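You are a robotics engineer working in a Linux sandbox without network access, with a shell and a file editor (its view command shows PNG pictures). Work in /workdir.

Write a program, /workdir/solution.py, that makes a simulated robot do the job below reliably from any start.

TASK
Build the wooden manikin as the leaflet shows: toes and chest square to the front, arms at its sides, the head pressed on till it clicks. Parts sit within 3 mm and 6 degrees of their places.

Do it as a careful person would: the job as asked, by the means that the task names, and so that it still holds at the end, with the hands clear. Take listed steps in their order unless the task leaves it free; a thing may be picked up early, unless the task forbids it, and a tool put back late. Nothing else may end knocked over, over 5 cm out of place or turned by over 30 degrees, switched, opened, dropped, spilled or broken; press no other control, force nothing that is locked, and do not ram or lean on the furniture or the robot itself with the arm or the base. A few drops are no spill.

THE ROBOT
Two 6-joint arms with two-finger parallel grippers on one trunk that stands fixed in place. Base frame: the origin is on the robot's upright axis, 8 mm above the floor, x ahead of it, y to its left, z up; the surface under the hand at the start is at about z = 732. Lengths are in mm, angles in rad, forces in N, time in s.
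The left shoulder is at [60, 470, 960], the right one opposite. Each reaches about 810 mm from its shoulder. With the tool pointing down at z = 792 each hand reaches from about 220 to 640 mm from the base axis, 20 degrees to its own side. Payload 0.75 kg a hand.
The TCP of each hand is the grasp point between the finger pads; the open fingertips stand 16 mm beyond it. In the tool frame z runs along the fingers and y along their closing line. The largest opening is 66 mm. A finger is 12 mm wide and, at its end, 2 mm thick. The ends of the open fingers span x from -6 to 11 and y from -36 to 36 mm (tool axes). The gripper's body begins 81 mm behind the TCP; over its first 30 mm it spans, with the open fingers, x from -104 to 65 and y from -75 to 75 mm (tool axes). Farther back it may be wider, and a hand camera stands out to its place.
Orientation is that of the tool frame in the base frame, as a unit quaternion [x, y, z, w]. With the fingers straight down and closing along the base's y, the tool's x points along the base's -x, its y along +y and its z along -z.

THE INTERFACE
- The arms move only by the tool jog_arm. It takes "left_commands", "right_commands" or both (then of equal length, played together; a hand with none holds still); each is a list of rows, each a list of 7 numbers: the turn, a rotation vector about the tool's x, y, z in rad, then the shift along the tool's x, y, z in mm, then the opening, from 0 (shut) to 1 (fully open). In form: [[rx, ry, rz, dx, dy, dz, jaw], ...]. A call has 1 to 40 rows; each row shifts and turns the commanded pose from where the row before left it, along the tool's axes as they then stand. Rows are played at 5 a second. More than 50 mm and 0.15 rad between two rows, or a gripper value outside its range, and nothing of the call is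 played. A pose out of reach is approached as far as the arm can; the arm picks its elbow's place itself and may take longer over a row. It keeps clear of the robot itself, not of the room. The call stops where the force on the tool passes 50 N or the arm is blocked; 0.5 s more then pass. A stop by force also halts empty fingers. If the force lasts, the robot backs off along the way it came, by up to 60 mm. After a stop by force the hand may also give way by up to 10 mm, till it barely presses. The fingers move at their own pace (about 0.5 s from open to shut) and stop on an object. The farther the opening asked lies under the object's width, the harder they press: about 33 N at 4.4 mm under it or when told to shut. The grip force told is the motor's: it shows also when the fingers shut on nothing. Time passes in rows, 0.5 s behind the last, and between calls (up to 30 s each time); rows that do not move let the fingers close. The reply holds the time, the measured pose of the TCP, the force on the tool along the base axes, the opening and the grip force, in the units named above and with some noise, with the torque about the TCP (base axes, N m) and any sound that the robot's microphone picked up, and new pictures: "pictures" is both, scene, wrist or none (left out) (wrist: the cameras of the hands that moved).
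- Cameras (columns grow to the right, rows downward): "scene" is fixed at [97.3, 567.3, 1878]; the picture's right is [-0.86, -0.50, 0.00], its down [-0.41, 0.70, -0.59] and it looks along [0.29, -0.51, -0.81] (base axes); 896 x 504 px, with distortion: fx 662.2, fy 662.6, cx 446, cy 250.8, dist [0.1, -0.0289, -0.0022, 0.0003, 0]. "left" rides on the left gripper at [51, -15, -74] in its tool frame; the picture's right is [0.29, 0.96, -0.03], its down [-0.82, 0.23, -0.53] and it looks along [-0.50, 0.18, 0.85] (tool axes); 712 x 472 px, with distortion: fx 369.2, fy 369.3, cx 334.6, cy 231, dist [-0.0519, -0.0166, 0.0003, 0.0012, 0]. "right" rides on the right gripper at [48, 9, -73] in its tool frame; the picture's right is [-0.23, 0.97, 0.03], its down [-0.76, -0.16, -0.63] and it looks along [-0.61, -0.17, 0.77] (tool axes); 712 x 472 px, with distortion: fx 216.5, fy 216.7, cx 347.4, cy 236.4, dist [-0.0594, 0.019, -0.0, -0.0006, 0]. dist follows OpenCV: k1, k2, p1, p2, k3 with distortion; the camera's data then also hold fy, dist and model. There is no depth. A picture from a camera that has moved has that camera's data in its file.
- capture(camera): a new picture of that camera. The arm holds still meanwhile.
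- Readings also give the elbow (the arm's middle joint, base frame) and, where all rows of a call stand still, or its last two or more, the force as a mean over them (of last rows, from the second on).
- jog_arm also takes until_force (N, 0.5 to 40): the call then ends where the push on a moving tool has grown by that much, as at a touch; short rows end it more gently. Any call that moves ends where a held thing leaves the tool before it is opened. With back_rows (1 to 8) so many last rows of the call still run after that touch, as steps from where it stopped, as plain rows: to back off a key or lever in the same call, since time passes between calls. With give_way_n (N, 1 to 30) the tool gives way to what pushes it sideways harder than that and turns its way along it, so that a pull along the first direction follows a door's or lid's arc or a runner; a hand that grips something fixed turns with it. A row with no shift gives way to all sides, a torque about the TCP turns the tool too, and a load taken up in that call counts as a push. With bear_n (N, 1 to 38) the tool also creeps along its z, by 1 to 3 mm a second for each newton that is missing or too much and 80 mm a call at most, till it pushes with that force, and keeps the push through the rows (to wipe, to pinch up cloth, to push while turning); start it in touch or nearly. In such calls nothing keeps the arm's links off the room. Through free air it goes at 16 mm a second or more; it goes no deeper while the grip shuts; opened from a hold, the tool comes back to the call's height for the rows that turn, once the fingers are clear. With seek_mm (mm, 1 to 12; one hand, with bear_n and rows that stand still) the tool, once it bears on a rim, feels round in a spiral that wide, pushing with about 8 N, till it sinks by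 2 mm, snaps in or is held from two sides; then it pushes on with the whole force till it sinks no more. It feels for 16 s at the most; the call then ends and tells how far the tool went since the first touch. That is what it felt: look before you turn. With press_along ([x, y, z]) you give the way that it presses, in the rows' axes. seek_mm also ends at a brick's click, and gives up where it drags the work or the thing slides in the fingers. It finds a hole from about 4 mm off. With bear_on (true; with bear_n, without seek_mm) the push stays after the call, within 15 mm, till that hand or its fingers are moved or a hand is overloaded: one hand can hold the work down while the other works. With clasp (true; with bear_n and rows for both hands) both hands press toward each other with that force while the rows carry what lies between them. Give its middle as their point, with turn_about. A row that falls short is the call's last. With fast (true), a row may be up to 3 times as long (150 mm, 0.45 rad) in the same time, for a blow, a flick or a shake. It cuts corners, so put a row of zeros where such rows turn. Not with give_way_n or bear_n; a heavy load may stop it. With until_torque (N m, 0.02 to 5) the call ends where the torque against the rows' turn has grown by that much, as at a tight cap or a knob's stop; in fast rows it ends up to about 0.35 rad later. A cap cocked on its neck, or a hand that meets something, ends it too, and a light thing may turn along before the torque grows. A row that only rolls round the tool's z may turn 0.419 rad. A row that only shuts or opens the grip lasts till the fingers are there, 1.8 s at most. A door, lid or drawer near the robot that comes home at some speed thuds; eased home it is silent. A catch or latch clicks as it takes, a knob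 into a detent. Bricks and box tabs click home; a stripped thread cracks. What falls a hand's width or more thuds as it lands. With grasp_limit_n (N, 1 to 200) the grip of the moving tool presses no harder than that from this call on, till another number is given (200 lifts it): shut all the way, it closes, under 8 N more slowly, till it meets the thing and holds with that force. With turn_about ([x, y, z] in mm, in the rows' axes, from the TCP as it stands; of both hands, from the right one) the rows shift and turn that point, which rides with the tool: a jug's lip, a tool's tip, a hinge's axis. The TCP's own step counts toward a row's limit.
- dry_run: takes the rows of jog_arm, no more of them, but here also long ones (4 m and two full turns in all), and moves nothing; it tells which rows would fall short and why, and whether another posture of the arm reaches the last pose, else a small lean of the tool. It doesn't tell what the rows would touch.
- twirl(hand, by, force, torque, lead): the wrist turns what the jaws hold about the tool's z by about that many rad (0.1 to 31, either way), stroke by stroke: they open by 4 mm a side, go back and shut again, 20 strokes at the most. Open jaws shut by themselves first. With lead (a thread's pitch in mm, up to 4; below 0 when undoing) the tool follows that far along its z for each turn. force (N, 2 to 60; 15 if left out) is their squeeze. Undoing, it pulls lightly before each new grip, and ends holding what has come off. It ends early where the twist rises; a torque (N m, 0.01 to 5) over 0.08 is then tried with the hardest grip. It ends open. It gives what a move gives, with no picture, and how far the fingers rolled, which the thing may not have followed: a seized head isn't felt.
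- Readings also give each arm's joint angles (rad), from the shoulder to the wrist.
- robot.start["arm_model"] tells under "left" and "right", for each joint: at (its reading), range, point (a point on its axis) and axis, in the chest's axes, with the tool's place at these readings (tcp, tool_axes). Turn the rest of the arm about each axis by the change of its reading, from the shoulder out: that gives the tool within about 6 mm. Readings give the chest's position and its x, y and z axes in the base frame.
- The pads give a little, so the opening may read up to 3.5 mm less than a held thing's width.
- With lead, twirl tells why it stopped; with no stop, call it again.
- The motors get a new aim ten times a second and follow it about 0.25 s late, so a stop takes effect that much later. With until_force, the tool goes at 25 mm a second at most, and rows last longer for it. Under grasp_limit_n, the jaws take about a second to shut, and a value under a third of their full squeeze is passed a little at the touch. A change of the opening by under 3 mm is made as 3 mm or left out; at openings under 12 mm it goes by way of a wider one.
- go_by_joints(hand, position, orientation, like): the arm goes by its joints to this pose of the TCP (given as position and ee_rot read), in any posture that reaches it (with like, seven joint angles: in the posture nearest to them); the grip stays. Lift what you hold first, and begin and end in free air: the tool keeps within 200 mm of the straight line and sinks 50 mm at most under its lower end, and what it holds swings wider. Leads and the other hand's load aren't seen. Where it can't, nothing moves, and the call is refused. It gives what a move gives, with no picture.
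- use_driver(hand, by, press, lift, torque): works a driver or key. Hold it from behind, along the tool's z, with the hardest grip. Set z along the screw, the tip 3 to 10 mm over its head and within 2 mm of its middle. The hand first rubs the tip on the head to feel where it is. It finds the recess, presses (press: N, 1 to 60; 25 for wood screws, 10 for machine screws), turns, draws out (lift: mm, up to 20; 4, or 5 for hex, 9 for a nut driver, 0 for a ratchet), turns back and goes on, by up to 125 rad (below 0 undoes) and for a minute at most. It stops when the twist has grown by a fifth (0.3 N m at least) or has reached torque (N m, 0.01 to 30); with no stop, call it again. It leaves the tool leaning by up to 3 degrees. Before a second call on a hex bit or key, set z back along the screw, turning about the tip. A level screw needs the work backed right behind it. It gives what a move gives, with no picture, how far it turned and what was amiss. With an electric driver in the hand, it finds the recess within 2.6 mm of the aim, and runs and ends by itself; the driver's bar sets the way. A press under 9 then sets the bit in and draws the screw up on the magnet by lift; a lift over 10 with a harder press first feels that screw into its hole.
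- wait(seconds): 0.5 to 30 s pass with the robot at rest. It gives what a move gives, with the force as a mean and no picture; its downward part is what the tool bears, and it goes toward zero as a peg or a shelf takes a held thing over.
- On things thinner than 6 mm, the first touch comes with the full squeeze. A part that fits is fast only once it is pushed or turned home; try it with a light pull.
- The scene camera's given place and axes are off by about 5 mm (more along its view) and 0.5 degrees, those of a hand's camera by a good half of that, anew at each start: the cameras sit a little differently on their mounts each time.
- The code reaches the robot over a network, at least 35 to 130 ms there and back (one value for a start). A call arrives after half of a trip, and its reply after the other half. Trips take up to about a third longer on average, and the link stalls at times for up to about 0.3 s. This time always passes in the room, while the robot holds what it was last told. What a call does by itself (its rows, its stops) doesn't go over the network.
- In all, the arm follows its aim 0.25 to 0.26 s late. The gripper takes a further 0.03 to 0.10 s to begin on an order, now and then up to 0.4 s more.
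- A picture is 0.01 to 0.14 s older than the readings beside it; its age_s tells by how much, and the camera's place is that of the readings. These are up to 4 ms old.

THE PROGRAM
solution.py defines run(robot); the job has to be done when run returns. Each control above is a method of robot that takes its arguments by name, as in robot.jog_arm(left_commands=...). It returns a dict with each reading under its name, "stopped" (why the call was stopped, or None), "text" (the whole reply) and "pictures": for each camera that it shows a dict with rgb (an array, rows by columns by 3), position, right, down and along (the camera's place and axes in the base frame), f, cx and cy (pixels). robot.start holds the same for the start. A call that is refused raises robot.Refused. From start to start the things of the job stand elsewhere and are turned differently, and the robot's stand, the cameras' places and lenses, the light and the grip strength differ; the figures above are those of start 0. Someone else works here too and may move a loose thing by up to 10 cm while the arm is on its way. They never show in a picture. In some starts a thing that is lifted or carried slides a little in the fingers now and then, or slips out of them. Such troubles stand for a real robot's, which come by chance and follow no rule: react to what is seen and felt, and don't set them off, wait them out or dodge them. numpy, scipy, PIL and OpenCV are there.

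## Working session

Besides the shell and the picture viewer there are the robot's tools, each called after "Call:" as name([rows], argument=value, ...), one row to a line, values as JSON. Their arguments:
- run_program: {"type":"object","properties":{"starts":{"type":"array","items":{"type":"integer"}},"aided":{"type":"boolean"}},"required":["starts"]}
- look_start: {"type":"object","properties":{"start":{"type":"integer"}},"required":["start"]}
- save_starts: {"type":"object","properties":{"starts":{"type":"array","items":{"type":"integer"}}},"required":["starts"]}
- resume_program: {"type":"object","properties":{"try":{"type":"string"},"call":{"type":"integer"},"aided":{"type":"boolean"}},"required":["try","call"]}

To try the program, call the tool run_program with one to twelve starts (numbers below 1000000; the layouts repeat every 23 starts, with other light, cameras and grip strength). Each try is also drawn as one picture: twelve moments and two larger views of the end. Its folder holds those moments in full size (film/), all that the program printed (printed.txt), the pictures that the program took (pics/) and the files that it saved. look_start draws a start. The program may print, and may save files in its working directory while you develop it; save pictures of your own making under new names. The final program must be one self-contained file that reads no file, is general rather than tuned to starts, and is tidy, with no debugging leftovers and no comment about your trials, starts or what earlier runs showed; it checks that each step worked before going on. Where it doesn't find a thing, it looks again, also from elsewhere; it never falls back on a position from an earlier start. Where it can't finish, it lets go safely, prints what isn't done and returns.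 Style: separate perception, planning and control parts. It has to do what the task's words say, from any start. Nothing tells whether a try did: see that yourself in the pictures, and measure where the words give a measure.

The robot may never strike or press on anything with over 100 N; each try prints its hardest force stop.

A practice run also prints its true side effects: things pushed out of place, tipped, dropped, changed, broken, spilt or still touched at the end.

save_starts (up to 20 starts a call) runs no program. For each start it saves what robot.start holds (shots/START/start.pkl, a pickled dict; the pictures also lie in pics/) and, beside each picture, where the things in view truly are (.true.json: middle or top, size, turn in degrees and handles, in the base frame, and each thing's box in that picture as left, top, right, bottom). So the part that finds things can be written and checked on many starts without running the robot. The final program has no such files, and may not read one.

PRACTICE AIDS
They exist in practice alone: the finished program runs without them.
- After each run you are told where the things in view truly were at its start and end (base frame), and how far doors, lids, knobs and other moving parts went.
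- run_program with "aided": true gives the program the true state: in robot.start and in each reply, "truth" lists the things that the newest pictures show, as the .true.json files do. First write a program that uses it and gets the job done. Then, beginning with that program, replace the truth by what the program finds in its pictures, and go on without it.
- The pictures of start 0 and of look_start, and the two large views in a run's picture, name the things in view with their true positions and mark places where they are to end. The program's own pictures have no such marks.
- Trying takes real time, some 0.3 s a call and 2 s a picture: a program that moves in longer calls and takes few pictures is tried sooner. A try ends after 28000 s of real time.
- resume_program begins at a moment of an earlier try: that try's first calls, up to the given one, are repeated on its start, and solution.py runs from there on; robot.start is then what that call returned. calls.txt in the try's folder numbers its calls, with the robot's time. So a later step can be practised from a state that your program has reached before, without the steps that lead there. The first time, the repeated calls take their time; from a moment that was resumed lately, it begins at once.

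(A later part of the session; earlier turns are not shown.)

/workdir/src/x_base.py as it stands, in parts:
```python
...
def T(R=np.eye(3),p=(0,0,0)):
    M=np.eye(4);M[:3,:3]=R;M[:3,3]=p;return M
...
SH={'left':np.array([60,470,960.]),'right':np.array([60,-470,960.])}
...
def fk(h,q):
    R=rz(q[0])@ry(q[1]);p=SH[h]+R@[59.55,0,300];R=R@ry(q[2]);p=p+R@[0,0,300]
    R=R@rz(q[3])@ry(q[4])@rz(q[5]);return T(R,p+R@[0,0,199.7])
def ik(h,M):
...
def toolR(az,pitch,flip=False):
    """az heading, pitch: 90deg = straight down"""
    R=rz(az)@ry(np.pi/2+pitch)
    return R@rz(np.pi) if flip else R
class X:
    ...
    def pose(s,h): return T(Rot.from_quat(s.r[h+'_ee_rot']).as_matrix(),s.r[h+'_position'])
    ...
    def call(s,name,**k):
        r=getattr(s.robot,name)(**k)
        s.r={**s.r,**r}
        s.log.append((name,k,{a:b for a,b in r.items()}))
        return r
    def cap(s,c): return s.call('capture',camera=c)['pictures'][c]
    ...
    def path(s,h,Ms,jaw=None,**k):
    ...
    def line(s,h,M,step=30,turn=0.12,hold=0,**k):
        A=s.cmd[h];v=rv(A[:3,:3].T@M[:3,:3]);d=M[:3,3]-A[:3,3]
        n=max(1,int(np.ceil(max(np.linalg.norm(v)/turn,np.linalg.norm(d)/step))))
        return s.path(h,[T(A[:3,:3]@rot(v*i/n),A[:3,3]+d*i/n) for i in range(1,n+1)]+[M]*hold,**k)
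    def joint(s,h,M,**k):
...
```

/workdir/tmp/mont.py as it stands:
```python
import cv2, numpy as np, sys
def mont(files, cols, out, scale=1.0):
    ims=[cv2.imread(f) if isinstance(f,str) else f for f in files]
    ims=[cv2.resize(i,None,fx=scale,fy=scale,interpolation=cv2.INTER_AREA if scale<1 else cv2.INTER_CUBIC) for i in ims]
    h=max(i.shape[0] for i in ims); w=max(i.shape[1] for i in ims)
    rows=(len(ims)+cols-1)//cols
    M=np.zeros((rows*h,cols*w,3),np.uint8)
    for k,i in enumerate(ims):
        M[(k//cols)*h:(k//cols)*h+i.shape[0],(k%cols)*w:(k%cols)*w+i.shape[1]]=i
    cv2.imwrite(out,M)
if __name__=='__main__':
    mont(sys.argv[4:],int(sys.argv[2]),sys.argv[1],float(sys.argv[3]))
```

View /workdir/tmp/m1.png

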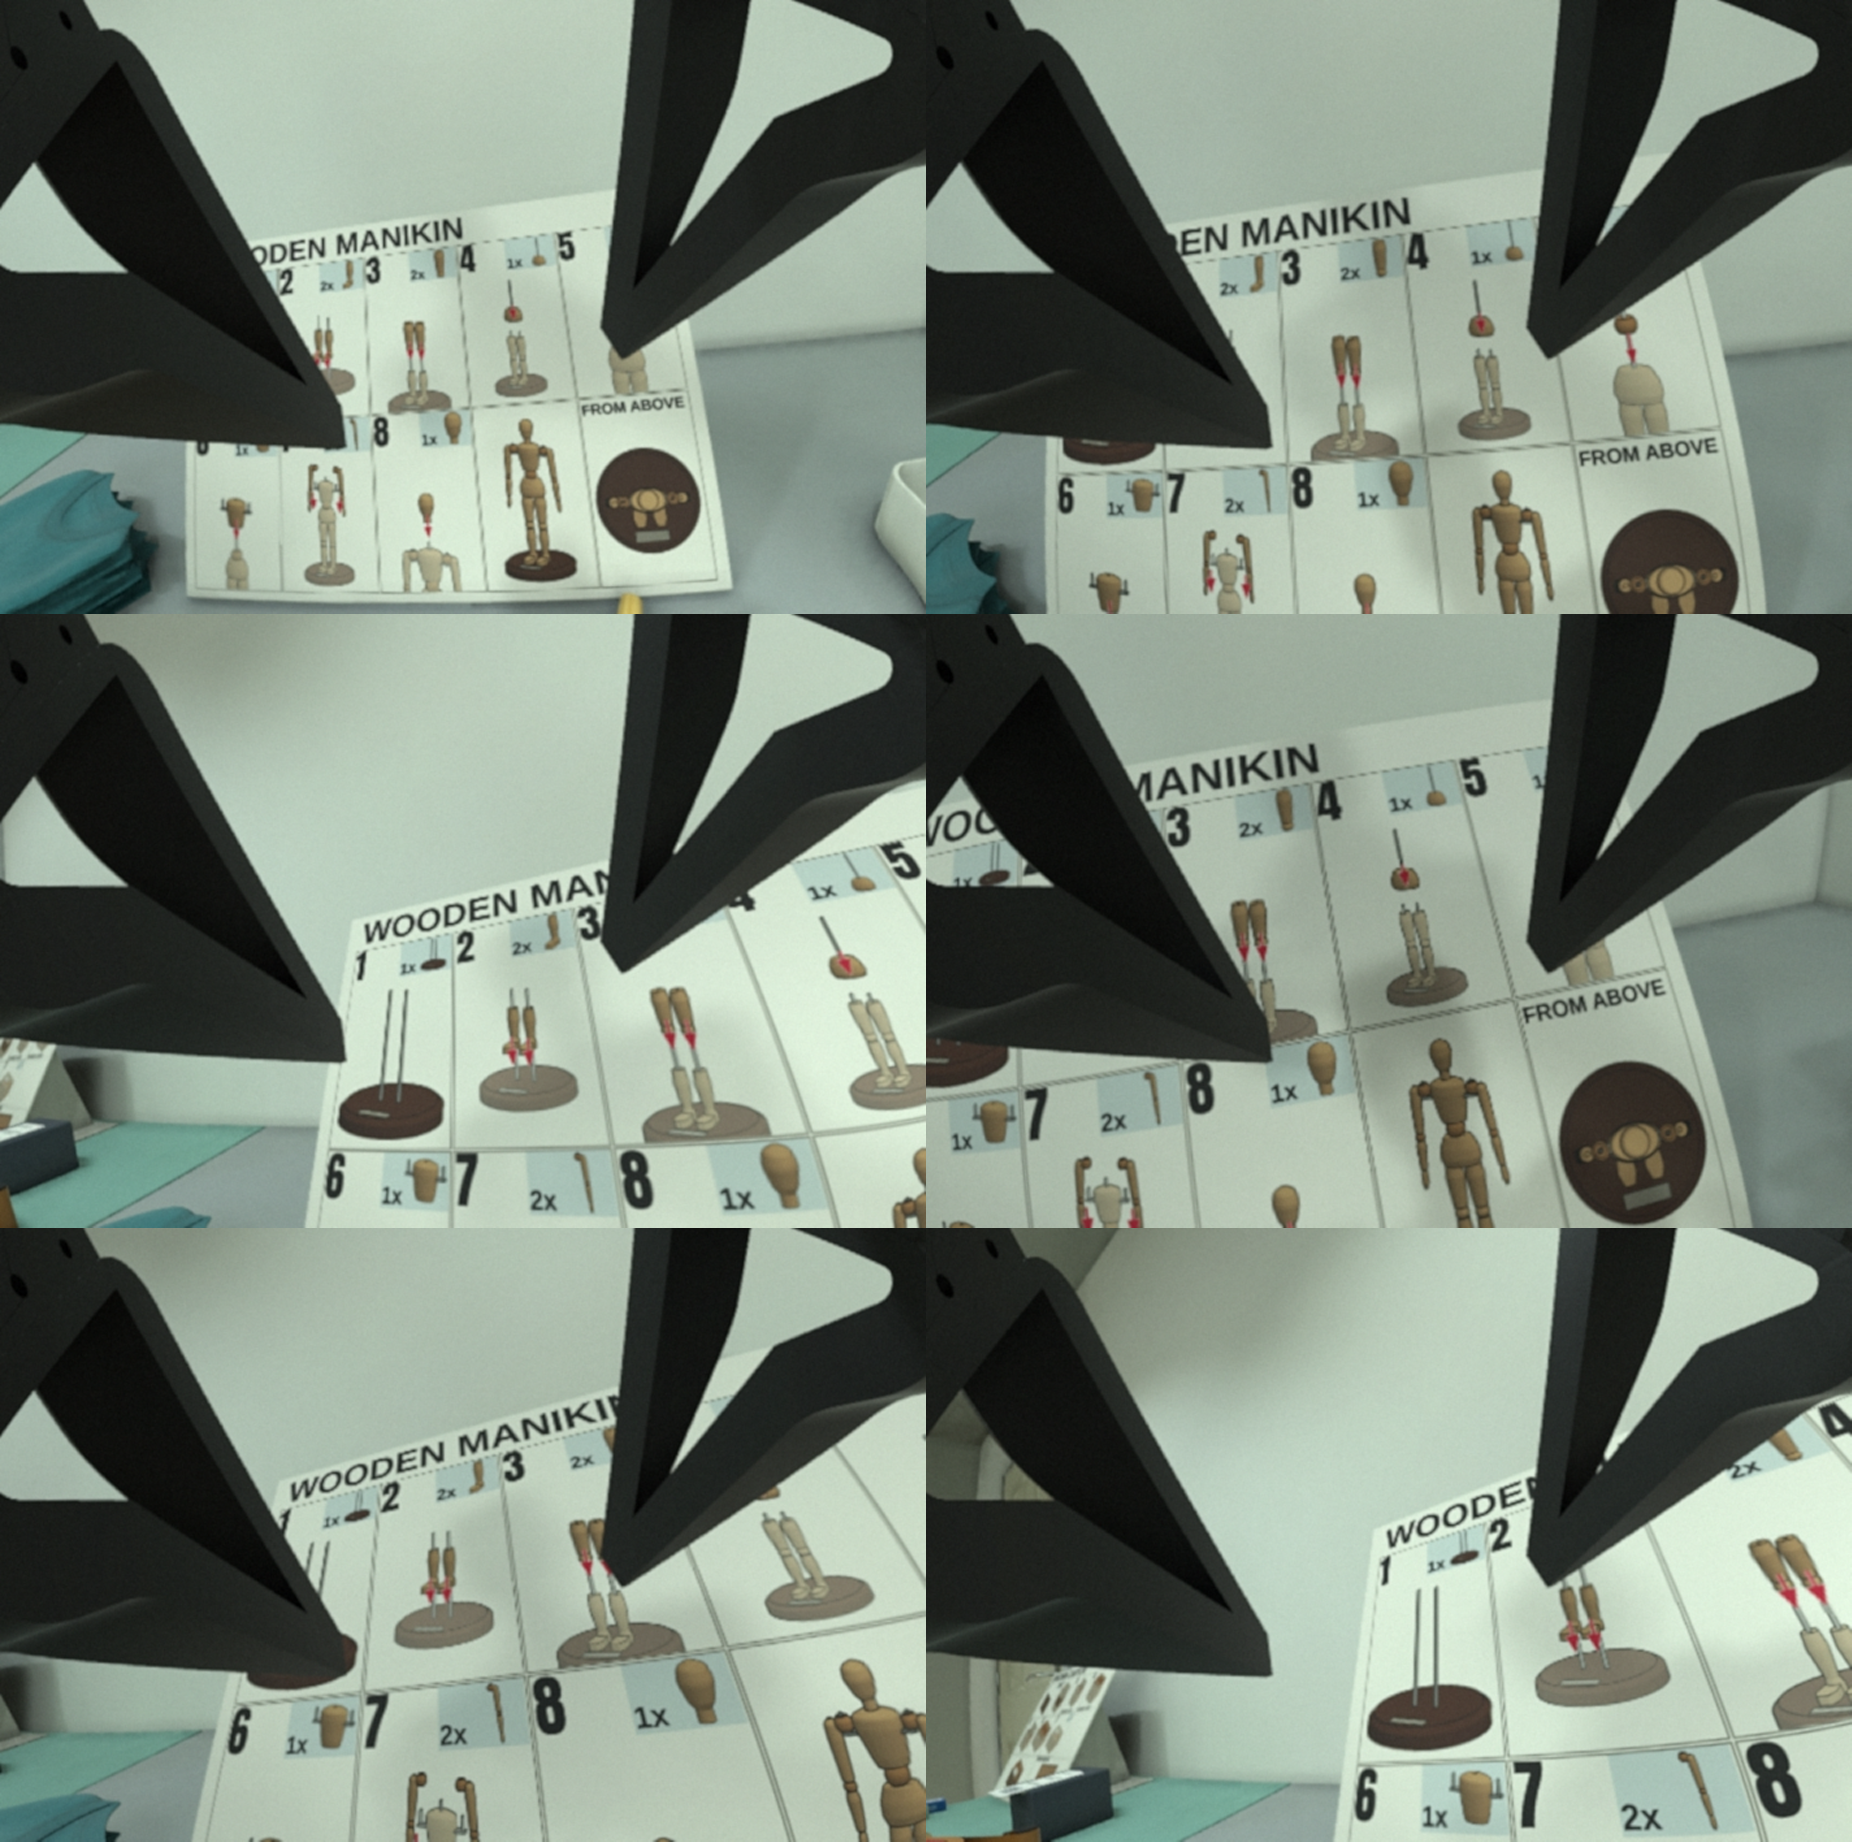

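```bash
cd /workdir && cat > src/e2.py <<'E'
def run(robot):
    x=X(robot)
    data=[]
    for h,p,az,pit in [('right',[450,-150,960],40,45),('right',[330,-200,940],40,20),('left',[520,50,930],-40,50)]:
        M=T(toolR(np.radians(az),np.radians(pit)),p)
        q0=ik(h,M)[0]
        x.line(h,M,hold=2)
        seq=list(np.arange(0,0.06,0.004))+list(np.arange(0.06,-0.06,-0.004))+list(np.arange(-0.06,0.04,0.004))
        t=time.time()
        for i,d in enumerate(seq):
            q=q0+d*np.array([1,1,-1,1,1,1])
            r=x.path(h,[fk(h,q)],**({'pictures':'wrist'} if i%3==0 and pit==45 else {}))
            data.append((h,pit,q,x.q(h),x.pose(h),r[h+'_ft_force'],r[h+'_wrist_torque'],r['time_s'],r['pictures'].get(h)))
        print((time.time()-t)/len(seq))
        for i in range(4):
            r=x.call('wait',seconds=1.0);print(x.q(h)*1000,x.pose(h)[:3,3],r[h+'_ft_force'])
    pickle.dump(data,open('data.pkl','wb'))
E
cat src/x_base.py src/e2.py > solution.py
```

```text
(no output)
```

Call:
run_program(starts=[4])

```text
start 4: the program ran to its end; ended at 204 s after 225 calls; force stops 0; side effects: none; picture: runs/006_start4/film.png
truly, at the start (base frame, mm): manikin plinth middle [322.0, -105.0, 820.0], turned -32.0 degrees; manikin shin middle [416.0, 73.0, 774.0], turned -133.0 degrees; manikin thigh middle [337.0, 152.0, 775.0], turned -2.0 degrees; manikin shin middle [607.0, -329.0, 763.0], turned -2.0 degrees; manikin thigh middle [467.0, -323.0, 775.0], turned 95.0 degrees; hip block middle [563.0, 50.0, 800.0], turned -101.0 degrees; waist ball middle [355.0, -299.0, 753.0], turned -165.0 degrees; chest block middle [559.0, -160.0, 770.0], turned 97.0 degrees; manikin arm middle [527.0, 136.0, 814.0], turned -87.0 degrees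; manikin arm middle [527.0, -268.0, 814.0], turned -87.0 degrees; manikin head middle [497.0, -203.0, 768.0], turned -111.0 degrees; manikin board middle [446.0, -83.0, 804.0], turned -87.0 degrees; teal t-shirt middle [608.0, -505.0, 771.0], its own corners (two of the hem, then the upper outer ends) [[548.0, -507.0, 740.0], [601.0, -502.0, 740.0], [642.0, -605.0, 740.0], [558.0, -427.0, 740.0]], the middle of its top edge [693.0, -514.0, 742.0], 19% lying open; shirt basket middle [605.0, -516.0, 765.0], turned -90.0 degrees
truly, at the end (base frame, mm): manikin plinth middle [322.0, -105.0, 820.0], turned -32.0 degrees; manikin shin middle [416.0, 73.0, 774.0], turned -133.0 degrees; manikin thigh middle [337.0, 152.0, 775.0], turned -2.0 degrees; manikin shin middle [607.0, -329.0, 763.0], turned -2.0 degrees; manikin thigh middle [467.0, -323.0, 775.0], turned 95.0 degrees; hip block middle [563.0, 50.0, 800.0], turned -101.0 degrees; waist ball middle [355.0, -299.0, 753.0], turned -165.0 degrees; chest block middle [559.0, -160.0, 770.0], turned 97.0 degrees; manikin arm middle [527.0, 136.0, 814.0], turned -87.0 degrees; manikin arm middle [527.0, -268.0, 814.0], turned -87.0 degrees; manikin head middle [497.0, -203.0, 768.0], turned -111.0 degrees; manikin board middle [446.0, -83.0, 804.0], turned -87.0 degrees; manikin leaflet middle [777.0, -68.0, 867.0], turned -89.0 degrees; folded teal t-shirt middle [592.0, 380.0, 785.0]; folded teal t-shirt middle [593.0, 374.0, 765.0]; folded teal t-shirt middle [597.0, 381.0, 745.0]
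0.7270820447376796
[ 719.  171. 1909.   58.  305.   -2.] [ 440.5 -132.7  953.8] [-3.7, -4.5, -0.2]
[ 719.  171. 1909.   58.  305.   -2.] [ 440.5 -132.7  953.8] [-3.6, -4.5, -0.6]
[ 719.  171. 1909.   58.  305.   -2.] [ 440.5 -132.7  953.8] [-2.7, -3.4, 0.0]
[ 719.  171. 1909.   58.  305.   -2.] [ 440.5 -132.6  953.6] [-2.8, -2.5, -0.9]
0.5868482419422695
[ 761.   87. 2121. -307.   23.  419.] [ 411.9 -136.8  953. ] [-2.1, -3.5, 0.7]
[ 761.   87. 2121. -307.   23.  419.] [ 411.9 -136.8  953. ] [-2.2, -2.6, 0.3]
[ 761.   87. 2121. -307.   23.  419.] [ 411.9 -136.8  953. ] [-3.2, -2.3, 0.4]
[ 761.   87. 2121. -307.   23.  419.] [ 411.9 -136.8  953. ] [-2.1, -2.1, 0.3]
0.6145532539912633
[-717.  588. 1307.   86.  579.  -52.] [536.5  67.2 923.3] [-5.8, 4.7, -0.1]
[-717.  588. 1307.   86.  579.  -52.] [536.5  67.2 923.3] [-5.6, 5.1, 0.0]
[-717.  588. 1307.   86.  579.  -52.] [536.5  67.2 923.3] [-5.1, 4.9, -0.6]
[-717.  588. 1307.   86.  581.  -52.] [536.5  67.2 923.3] [-5.5, 4.6, 0.1]
```

```bash
cd /workdir && cat > tmp/plot.py <<'E'
import cv2,numpy as np
from mont import mont
COL=[(200,0,0),(0,0,220),(0,150,0),(0,150,220),(200,0,200),(100,100,0),(0,0,0)]
def plot(series,title='',w=400,h=280,line=True,equal=False):
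    im=np.full((h,w,3),255,np.uint8)
    X=np.concatenate([np.asarray(s[0],float) for s in series]);Y=np.concatenate([np.asarray(s[1],float) for s in series])
    x0,x1,y0,y1=np.nanmin(X),np.nanmax(X)+1e-9,np.nanmin(Y),np.nanmax(Y)+1e-9
    if equal:
        k=max((x1-x0)/(w-55),(y1-y0)/(h-40));x1=x0+k*(w-55);y1=y0+k*(h-40)
    P=lambda x,y:(int(45+(x-x0)/(x1-x0)*(w-55)),int(h-20-(y-y0)/(y1-y0)*(h-40)))
    def ticks(a,b):
        s=10**np.floor(np.log10((b-a)/3));s*=[k for k in(1,2,5,10) if (b-a)/(s*k)<9][0];return np.arange(np.ceil(a/s),b/s)*s
    for t in ticks(x0,x1): cv2.line(im,P(t,y0),P(t,y1),(225,)*3);cv2.putText(im,f'{t:.4g}',(P(t,y0)[0]-10,h-5),0,0.35,(0,0,0))
    for t in ticks(y0,y1): cv2.line(im,P(x0,t),P(x1,t),(225,)*3);cv2.putText(im,f'{t:.4g}',(2,P(x0,t)[1]+3),0,0.35,(0,0,0))
    for k,s in enumerate(series):
        pts=[P(a,b) for a,b in zip(*s[:2]) if np.isfinite(a+b)]
        if line: cv2.polylines(im,[np.array(pts)],False,COL[k%7],1,cv2.LINE_AA)
        for p in pts: cv2.circle(im,p,1,COL[k%7],-1)
    cv2.putText(im,title,(50,13),0,0.45,(0,0,0))
    return im
E
python3 - <<'E'
import sys,pickle; sys.path.insert(0,'tmp')
from plot import *
D=pickle.load(open('runs/006_start4/data.pkl','rb'))
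ims=[]
for j in range(6):
    S=[]
    for pit in(45,20,50):
        c=np.array([d[2][j] for d in D if d[1]==pit]);m=np.array([d[3][j] for d in D if d[1]==pit])
        S.append(((c-c[0])*1000,(m-c[0])*1000))
    ims.append(plot(S,f'joint {j}'))
mont(ims,3,'tmp/m1.png')
E
```

```text
(no output)
```

View /workdir/tmp/m1.png

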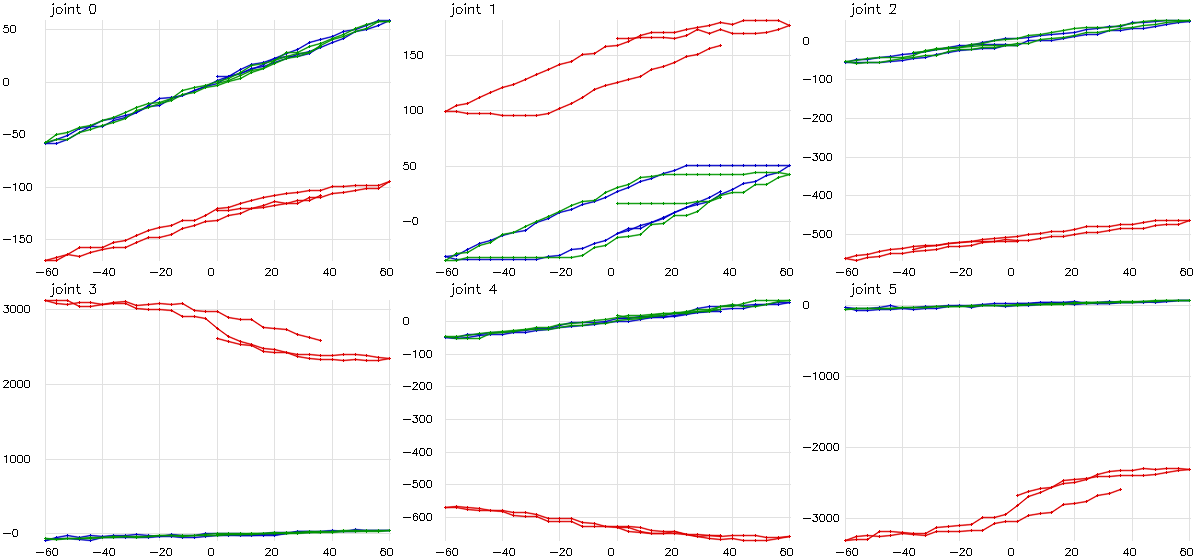

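```bash
cd /workdir && python3 - <<'E'
import sys,pickle; sys.path.insert(0,'tmp')
from plot import *
D=pickle.load(open('runs/006_start4/data.pkl','rb'))
ims=[]
for j in range(6):
    S=[]
    for pit in(45,50):
        c=np.array([d[2][j] for d in D if d[1]==pit]);m=np.array([d[3][j] for d in D if d[1]==pit])
        S.append((np.arange(len(c)),(m-c)*1000))
    ims.append(plot(S,f'joint {j}'))
mont(ims,3,'tmp/m1.png')
np.set_printoptions(precision=1,suppress=True,linewidth=170)
for d in [d for d in D if d[1]==50][:22]: print(d[2]*1000,d[3]*1000,d[4][:3,3],d[5],d[7])
print([d for d in D if d[1]==20][0][2])
E
```

```text
[-750.8  566.3 1338.1   65.8  540.7  -96.8] [-752.  583. 1328.   58.  559.  -98.] [518.4  48.9 921.4] [4.7, -5.0, 0.0] 140.0
[-746.8  570.3 1334.1   69.8  544.7  -92.8] [-749.  583. 1328.   58.  553.  -93.] [520.5  50.4 921.8] [3.2, -3.8, -0.4] 140.8
[-742.8  574.3 1330.1   73.8  548.7  -88.8] [-744.  583. 1328.   61.  553.  -89.] [522.9  52.8 921.9] [1.3, -1.5, -0.9] 141.7
[-738.8  578.3 1326.1   77.8  552.7  -84.8] [-740.  583. 1328.   66.  559.  -86.] [524.   55.5 921.5] [-1.8, 2.4, -1.9] 142.5
[-734.8  582.3 1322.1   81.8  556.7  -80.8] [-738.  583. 1325.   73.  565.  -86.] [525.6  57.4 921.9] [-3.8, 2.6, -0.9] 143.3
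[-730.8  586.3 1318.1   85.8  560.7  -76.8] [-730.  583. 1323.   70.  565.  -63.] [528.3  60.3 922.3] [-4.0, 3.1, -1.2] 144.1
[-726.8  590.3 1314.1   89.8  564.7  -72.8] [-726.  583. 1321.   86.  565.  -73.] [531.6  63.2 923.1] [-3.2, 4.0, -1.4] 145.2
[-722.8  594.3 1310.1   93.8  568.7  -68.8] [-724.  585. 1316.   82.  572.  -66.] [532.6  63.8 924.2] [-6.1, 4.4, -0.2] 146.0
[-718.8  598.3 1306.1   97.8  572.7  -64.8] [-723.  585. 1314.   91.  572.  -66.] [534.1  65.5 924.9] [-4.7, 4.9, 0.3] 146.8
[-714.8  602.3 1302.1  101.8  576.7  -60.8] [-716.  590. 1300.   87.  586.  -52.] [537.8  67.4 925.4] [-5.8, 4.9, -0.1] 147.6
[-710.8  606.3 1298.1  105.8  580.7  -56.8] [-710.  593. 1297.   86.  592.  -45.] [539.7  70.  923.7] [-4.1, 2.9, 0.9] 148.7
[-706.8  610.3 1294.1  109.8  584.7  -52.8] [-707.  593. 1297.   96.  586.  -44.] [542.1  71.5 924.3] [-1.7, 0.9, 1.3] 149.5
[-702.8  614.3 1290.1  113.8  588.7  -48.8] [-703.  600. 1297.   99.  586.  -38.] [544.   74.2 920.8] [-5.2, 4.8, 0.2] 150.3
[-698.8  618.3 1286.1  117.8  592.7  -44.8] [-700.  600. 1293.   99.  593.  -35.] [545.   76.  920.1] [-5.3, 5.3, 0.0] 151.1
[-694.8  622.3 1282.1  121.8  596.7  -40.8] [-693.  606. 1288.   98.  602.  -24.] [547.5  79.4 918.5] [-5.6, 3.9, -1.3] 151.9
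[-690.8  626.3 1278.1  125.8  600.7  -36.8] [-693.  609. 1285.  110.  606.  -24.] [549.4  80.6 917.6] [-5.5, 4.2, -0.2] 152.8
[-694.8  622.3 1282.1  121.8  596.7  -40.8] [-693.  611. 1281.  112.  607.  -35.] [549.5  80.5 917.5] [-5.8, 5.2, -0.3] 153.6
[-698.8  618.3 1286.1  117.8  592.7  -44.8] [-696.  611. 1283.  110.  606.  -38.] [547.9  78.9 917.8] [0.4, 1.0, 1.9] 154.4
[-702.8  614.3 1290.1  113.8  588.7  -48.8] [-700.  611. 1283.  110.  606.  -44.] [546.2  76.2 918. ] [0.7, -1.1, 1.3] 155.2
[-706.8  610.3 1294.1  109.8  584.7  -52.8] [-705.  609. 1288.  106.  595.  -49.] [544.5  74.  916.8] [3.0, -2.7, 2.2] 156.0
[-710.8  606.3 1298.1  105.8  580.7  -56.8] [-709.  609. 1293.  105.  588.  -54.] [542.4  71.4 915.8] [3.9, -3.3, 1.5] 156.8
[-714.8  602.3 1302.1  101.8  576.7  -60.8] [-714.  609. 1295.  101.  588.  -58.] [539.9  69.3 915.1] [1.7, -1.7, -0.3] 157.7
[ 0.9 -0.1  2.7 -2.9  0.7  3. ]
```

View /workdir/tmp/m1.png

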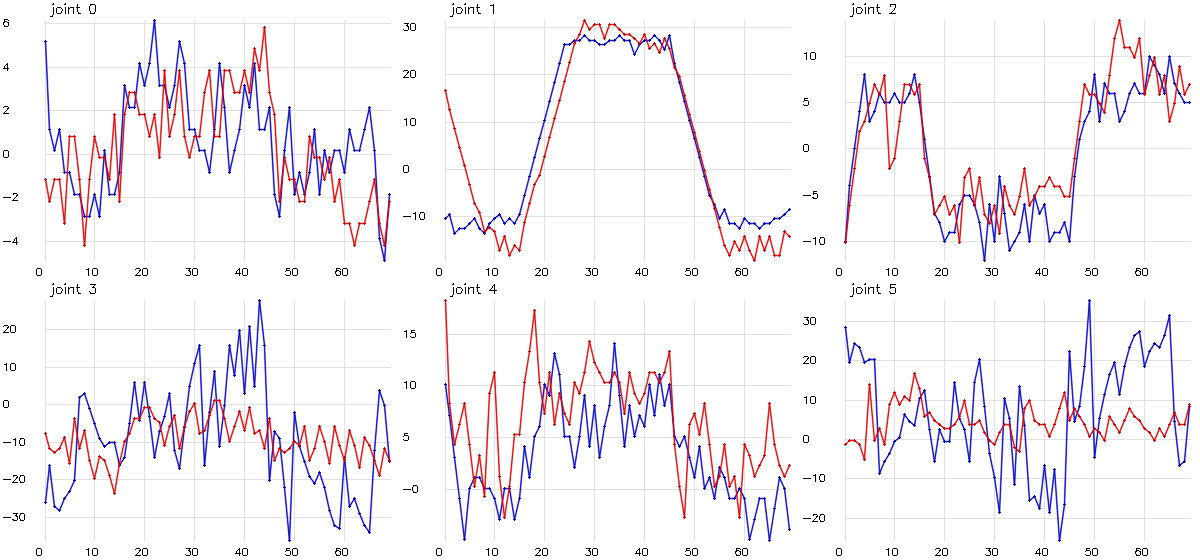

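```bash
cd /workdir && cat > src/e3.py <<'E'
def run(robot):
    x=X(robot)
    data=[]
    h='right'
    M=T(toolR(np.radians(45),np.radians(55)),[400,-130,1030])
    x.line(h,M,hold=2)
    lat=np.array([-.707,.707,0]);rad=np.array([.707,.707,0]);dn=np.array([0,0,-1.])
    for name,v,n in [('zero',0*lat,10),('lat.2',.2*lat,30),('-lat.5',-.5*lat,20),('dn.5',.5*dn,60),('rad.3',.3*rad,40),('lat2',2*lat,15),('dn2',2*dn,15),('-lat10',-10*lat,12),('zero2',0*lat,5)]:
        for i in range(n):
            M=x.cmd[h].copy();M[:3,3]+=v
            r=x.path(h,[M])
            data.append((name,M,x.q(h),x.pose(h),r[h+'_ft_force'],r[h+'_wrist_torque'],r['time_s']))
    pickle.dump(data,open('data.pkl','wb'))
E
cat src/x_base.py src/e3.py > solution.py
```

```text
(no output)
```

Call:
run_program(starts=[0])

```text
start 0: the program ran to its end; ended at 159 s after 208 calls; force stops 0; side effects: none; picture: runs/007_start0/film.png
truly, at the start (base frame, mm): manikin plinth middle [421.0, -61.0, 818.0], turned -104.0 degrees; manikin shin middle [391.0, 151.0, 761.0], turned -43.0 degrees; manikin thigh middle [598.0, 37.0, 772.0], turned 158.0 degrees; manikin shin middle [454.0, -206.0, 771.0], turned 115.0 degrees; manikin thigh middle [604.0, -185.0, 772.0], turned 153.0 degrees; hip block middle [536.0, 5.0, 798.0], turned 74.0 degrees; waist ball middle [519.0, 92.0, 750.0], turned -75.0 degrees; chest block middle [532.0, 179.0, 767.0], turned -41.0 degrees; manikin arm middle [636.0, 127.0, 811.0], turned -99.0 degrees; manikin arm middle [552.0, -270.0, 811.0], turned -99.0 degrees; manikin head middle [558.0, -166.0, 765.0], turned 160.0 degrees; manikin board middle [511.0, -72.0, 802.0], turned -99.0 degrees
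truly, at the end (base frame, mm): manikin plinth middle [421.0, -61.0, 818.0], turned -104.0 degrees; manikin shin middle [391.0, 151.0, 761.0], turned -43.0 degrees; manikin thigh middle [598.0, 37.0, 772.0], turned 158.0 degrees; manikin shin middle [454.0, -206.0, 771.0], turned 115.0 degrees; manikin thigh middle [604.0, -185.0, 772.0], turned 153.0 degrees; hip block middle [536.0, 5.0, 798.0], turned 74.0 degrees; waist ball middle [519.0, 92.0, 750.0], turned -75.0 degrees; chest block middle [532.0, 179.0, 767.0], turned -41.0 degrees; manikin arm middle [636.0, 127.0, 811.0], turned -99.0 degrees; manikin arm middle [552.0, -270.0, 811.0], turned -99.0 degrees; manikin head middle [558.0, -166.0, 765.0], turned 160.0 degrees; manikin board middle [511.0, -72.0, 802.0], turned -99.0 degrees; manikin leaflet middle [802.0, -135.0, 865.0], turned -96.0 degrees; teal t-shirt middle [627.0, -512.0, 769.0], its own corners (two of the hem, then the upper outer ends) [[566.0, -509.0, 738.0], [620.0, -509.0, 738.0], [652.0, -615.0, 737.0], [584.0, -430.0, 738.0]], the middle of its top edge [710.0, -529.0, 740.0], 19% lying open; shirt basket middle [623.0, -523.0, 762.0], turned -95.0 degrees
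```

```bash
cd /workdir && python3 - <<'E'
import sys,pickle; sys.path.insert(0,'tmp');sys.path.insert(0,'src')
from plot import *
from x_base import *
D=pickle.load(open('runs/007_start0/data.pkl','rb'))
B=np.array([[-.707,.707,0],[.707,.707,0],[0,0,1]])
ims=[]
n=np.arange(len(D))
C=np.array([B@d[1][:3,3] for d in D]);P=np.array([B@d[3][:3,3] for d in D])
for j in range(3): ims.append(plot([(n,(P-C)[:,j])],'err '+['lat','rad','z'][j],w=600,h=220))
Q=np.array([d[2]-ik('right',d[1])[0] for d in D])*1000
ims.append(plot([(n,Q[:,j]) for j in(0,1,2)],'q012',w=600,h=220))
ims.append(plot([(n,Q[:,j]) for j in(3,4,5)],'q345',w=600,h=220))
F=np.array([B@d[4] for d in D])
ims.append(plot([(n,F[:,j]) for j in(0,1,2)],'F',w=600,h=220))
mont(ims,2,'tmp/m1.png')
E
```

```text
(no output)
```

View /workdir/tmp/m1.png

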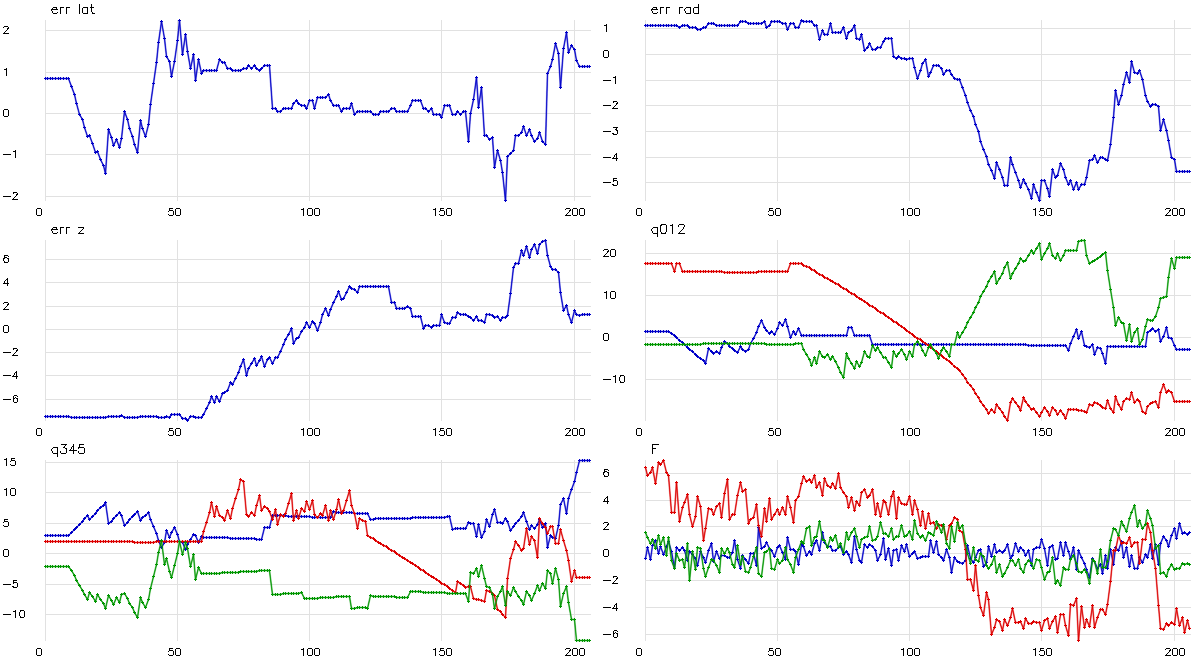

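```bash
cd /workdir && python3 - <<'E'
import pickle,glob,cv2,numpy as np
out=[]
for f in glob.glob('shots/*/start.pkl'):
    d=pickle.load(open(f,'rb'))
    o=[int(f.split('/')[1])]
    for h in('left','right'):
        p=d['pictures'][h];g=p['rgb'].astype(np.float32).mean(2)
        gx=np.hypot(*np.gradient(g))
        rng=cv2.dilate(g,np.ones((9,9)))-cv2.erode(g,np.ones((9,9)))
        m=(rng>90)&(gx>=cv2.dilate(gx,np.ones((3,3))))
        sig=np.median(rng[m]/gx[m])/2.5
        noise=np.median(np.abs(g-cv2.GaussianBlur(g,(0,0),2)))*1.48
        from scipy.spatial.transform import Rotation as Rot
        R=Rot.from_quat(d[h+'_ee_rot']).as_matrix()
        o+= [f"| f {p['f']:.0f} blur {sig:.2f} n {noise:.1f} {np.round(R.T@(p['position']-d[h+'_position'])).astype(int)} {np.round(R.T@p['along'],2)}"]
    out.append(o)
for o in sorted(out): print(*o)
E
```

```text
0 | f 369 blur 1.42 n 1.5 [ 52 -15 -73] [-0.5   0.18  0.85] | f 216 blur 0.94 n 1.0 [ 49   9 -73] [-0.61 -0.17  0.77]
1 | f 300 blur 1.01 n 1.7 [ 56 -10 -71] [-0.64  0.14  0.75] | f 231 blur 0.92 n 1.1 [ 56  17 -75] [-0.6  -0.1   0.79]
2 | f 212 blur 1.09 n 1.1 [ 51 -12 -73] [-0.53  0.08  0.85] | f 215 blur 1.21 n 2.0 [ 54   9 -74] [-0.61 -0.12  0.78]
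3 | f 213 blur 1.34 n 1.6 [ 53 -15 -68] [-0.59  0.09  0.8 ] | f 315 blur 1.12 n 1.0 [ 49   8 -72] [-0.56 -0.13  0.82]
4 | f 185 blur 1.00 n 1.8 [ 49 -17 -71] [-0.6   0.19  0.78] | f 191 blur 1.23 n 1.1 [ 51  13 -75] [-0.54 -0.21  0.81]
5 | f 211 blur 1.09 n 1.1 [ 52 -10 -73] [-0.57  0.14  0.81] | f 198 blur 1.19 n 2.0 [ 56  12 -74] [-0.54 -0.13  0.83]
6 | f 249 blur 1.03 n 2.3 [ 53  -8 -70] [-0.61  0.21  0.77] | f 217 blur 1.03 n 2.0 [ 47   9 -70] [-0.54 -0.11  0.84]
7 | f 178 blur 1.10 n 2.0 [ 53 -11 -71] [-0.61  0.23  0.76] | f 256 blur 1.31 n 2.4 [ 53  20 -71] [-0.61 -0.2   0.77]
8 | f 207 blur 1.07 n 1.5 [ 47  -9 -69] [-0.6   0.09  0.8 ] | f 260 blur 0.97 n 2.2 [ 51  11 -71] [-0.51 -0.15  0.85]
9 | f 206 blur 1.00 n 1.2 [ 52  -9 -72] [-0.58  0.2   0.79] | f 234 blur 1.16 n 2.6 [ 52  14 -70] [-0.58 -0.16  0.8 ]
10 | f 249 blur 1.09 n 2.3 [ 53 -18 -68] [-0.52  0.14  0.84] | f 250 blur 1.06 n 1.2 [ 49  13 -69] [-0.56 -0.16  0.81]
11 | f 218 blur 1.02 n 2.4 [ 49 -11 -73] [-0.59  0.15  0.8 ] | f 236 blur 1.09 n 1.1 [ 54  10 -71] [-0.64 -0.12  0.76]
12 | f 192 blur 1.29 n 2.1 [ 50 -14 -70] [-0.54  0.1   0.84] | f 185 blur 1.10 n 2.3 [ 46  19 -69] [-0.57 -0.15  0.81]
13 | f 236 blur 1.09 n 2.9 [ 49 -13 -72] [-0.58  0.19  0.79] | f 210 blur 1.23 n 1.8 [ 54  19 -73] [-0.65 -0.11  0.76]
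14 | f 209 blur 1.35 n 2.7 [ 57 -16 -72] [-0.62  0.2   0.76] | f 201 blur 1.29 n 2.1 [ 46  14 -72] [-0.58 -0.13  0.8 ]
15 | f 262 blur 1.09 n 3.0 [ 51 -19 -72] [-0.55  0.22  0.81] | f 235 blur 0.88 n 1.1 [ 48  11 -71] [-0.6  -0.12  0.79]
16 | f 242 blur 1.18 n 3.0 [ 51 -10 -70] [-0.59  0.22  0.78] | f 223 blur 1.01 n 1.7 [ 55  10 -71] [-0.62 -0.14  0.77]
17 | f 226 blur 0.96 n 2.1 [ 52  -9 -71] [-0.61  0.2   0.77] | f 219 blur 0.99 n 1.3 [ 45  19 -69] [-0.55 -0.13  0.82]
18 | f 248 blur 1.25 n 2.1 [ 48  -7 -69] [-0.51  0.2   0.84] | f 314 blur 1.19 n 1.5 [ 49  13 -71] [-0.63 -0.13  0.76]
19 | f 225 blur 1.07 n 2.0 [ 54 -13 -70] [-0.65  0.1   0.75] | f 229 blur 0.90 n 2.0 [ 53  12 -75] [-0.61 -0.22  0.76]
20 | f 225 blur 1.05 n 1.4 [ 54 -13 -73] [-0.62  0.2   0.75] | f 194 blur 1.20 n 2.3 [ 53  12 -72] [-0.52 -0.11  0.85]
21 | f 222 blur 1.30 n 1.4 [ 53  -9 -68] [-0.6   0.09  0.8 ] | f 182 blur 1.14 n 2.4 [ 50   9 -70] [-0.52 -0.17  0.83]
22 | f 300 blur 1.00 n 1.4 [ 45 -17 -68] [-0.52  0.12  0.85] | f 218 blur 1.01 n 1.9 [ 49  19 -72] [-0.53 -0.19  0.82]
23 | f 273 blur 1.17 n 1.4 [ 52 -17 -71] [-0.51  0.15  0.85] | f 222 blur 1.25 n 1.9 [ 56   9 -71] [-0.55 -0.17  0.82]
24 | f 224 blur 1.07 n 2.7 [ 58 -11 -72] [-0.56  0.09  0.82] | f 231 blur 1.03 n 0.9 [ 53  10 -70] [-0.52 -0.14  0.84]
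25 | f 209 blur 0.91 n 1.1 [ 50  -9 -71] [-0.56  0.17  0.81] | f 260 blur 1.26 n 1.9 [ 53  20 -74] [-0.53 -0.14  0.83]
36 | f 220 blur 1.20 n 2.2 [ 48 -14 -72] [-0.62  0.14  0.77] | f 240 blur 1.17 n 2.0 [ 51  13 -72] [-0.58 -0.15  0.8 ]
37 | f 282 blur 0.91 n 1.5 [ 50  -8 -68] [-0.56  0.18  0.81] | f 207 blur 0.90 n 1.7 [ 53  11 -71] [-0.53 -0.18  0.83]
38 | f 208 blur 1.08 n 1.4 [ 51 -11 -68] [-0.56  0.14  0.82] | f 323 blur 1.03 n 1.1 [ 52   9 -70] [-0.62 -0.1   0.78]
39 | f 199 blur 0.94 n 1.3 [ 54 -13 -69] [-0.53  0.09  0.84] | f 204 blur 1.37 n 2.3 [ 51  10 -75] [-0.55 -0.17  0.82]
46 | f 212 blur 1.20 n 2.1 [ 47 -13 -71] [-0.53  0.14  0.84] | f 221 blur 1.07 n 1.9 [ 54  10 -69] [-0.52 -0.12  0.84]
47 | f 212 blur 0.96 n 2.2 [ 53 -10 -69] [-0.54  0.08  0.84] | f 244 blur 1.13 n 1.5 [ 51  15 -70] [-0.54 -0.14  0.83]
48 | f 220 blur 1.29 n 1.6 [ 54 -13 -73] [-0.6   0.2   0.78] | f 264 blur 1.28 n 1.0 [ 54  16 -75] [-0.52 -0.16  0.84]
60 | f 228 blur 1.08 n 2.8 [ 50 -18 -71] [-0.64  0.18  0.75] | f 214 blur 0.92 n 1.1 [ 53  19 -75] [-0.55 -0.16  0.82]
100014 | f 341 blur 1.34 n 2.0 [ 54 -13 -68] [-0.55  0.08  0.83] | f 228 blur 1.04 n 1.9 [ 48  15 -71] [-0.51 -0.21  0.83]<stdin>:11: RuntimeWarning: divide by zero encountered in divide
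```

```bash
cd /workdir && cat >> src/x_base.py <<'E'
def settle(x,h,M,n=3,**k):
    for i in range(n):
        P=x.pose(h)
        C=T(M[:3,:3]@P[:3,:3].T@x.cmd[h][:3,:3],x.cmd[h][:3,3]+M[:3,3]-P[:3,3])
        if not ik(h,C): C=x.cmd[h]
        r=x.line(h,C,**(k if i==n-1 else {}))
    return r
E
cat > src/e4.py <<'E'
def run(robot):
    x=X(robot)
    tr=[t for t in robot.start['truth'] if 'size' in t and any(k in t['name'] for k in('shin','thigh','block','ball','arm','head','plinth'))]
    pl=[t for t in tr if 'plinth' in t['name']][0]
    data=[]
    h=max(SH,key=lambda h:robot.start['pictures'][h]['f'])
    o='left' if h=='right' else 'right'
    x.joint(o,T(toolR(0,1.2),[400,SH[o][1],1050]))
    for t in tr:
        c=np.array(t['centre']);d=c-SH[h];az0=np.arctan2(d[1],d[0])
        zs=[c[2]]
        if 'hip' in t['name']: zs=[t['foot_top_z'][0]+15,t['foot_top_z'][1]-10]
        if 'arm' in t['name']: zs=[c[2]-30,t['foot_top_z'][1]-10]
        if 'plinth' in t['name']: zs=[t['foot_top_z'][0]+50,t['foot_top_z'][1]-10]
        for z in zs:
          for pit,daz,back in[(42,-0.5,25),(42,0.5,25),(75,0,40)]:
            R=toolR(az0+daz,np.radians(pit))
            p=np.array([c[0],c[1],z])-np.array([np.cos(az0+daz),np.sin(az0+daz),0])*back
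            p[2]=max(p[2],t['foot_top_z'][0]+32)
            if pit>70: p[2]=t['foot_top_z'][1]+35;p[:2]=c[:2]-15*np.array([np.cos(az0),np.sin(az0)])
            M=T(R,p);U=T(R,[p[0],p[1],max(p[2],pl['foot_top_z'][1]+60)])
            if not ik(h,M) or not ik(h,U): continue
            if abs(ik(h,M)[0][4])<0.2 or ik(h,M)[0][2]<0.6 or ik(h,U)[0][2]<0.5 or abs(ik(h,M)[0][3]-ik(h,U)[0][3])>1.2: continue
            bad=False
            for u in tr:
                if u is t: continue
                for zz in np.arange(u['foot_top_z'][0],u['foot_top_z'][1]+5,5):
                    l=R.T@(np.array([*u['centre'][:2],zz])-p)
                    if -300<l[2]<-55 and l[0]<100 and abs(l[1])<100 or -60<l[2]<40 and l[0]<40 and abs(l[1])<75: bad=True
            if bad: continue
            P=x.cmd[h].copy();P[2,3]=max(P[2,3],U[2,3]);x.line(h,P)
            if x.joint(h,U) is None: continue
            x.line(h,M,step=15);r=settle(x,h,M,2);
            pic=x.cap(h)
            data.append((t,pit,daz,z,x.pose(h),x.q(h),pic))
            x.line(h,U)
    pickle.dump(data,open('data.pkl','wb'))
    print(len(data))
E
cat src/x_base.py src/e4.py > solution.py
```

```text
(no output)
```

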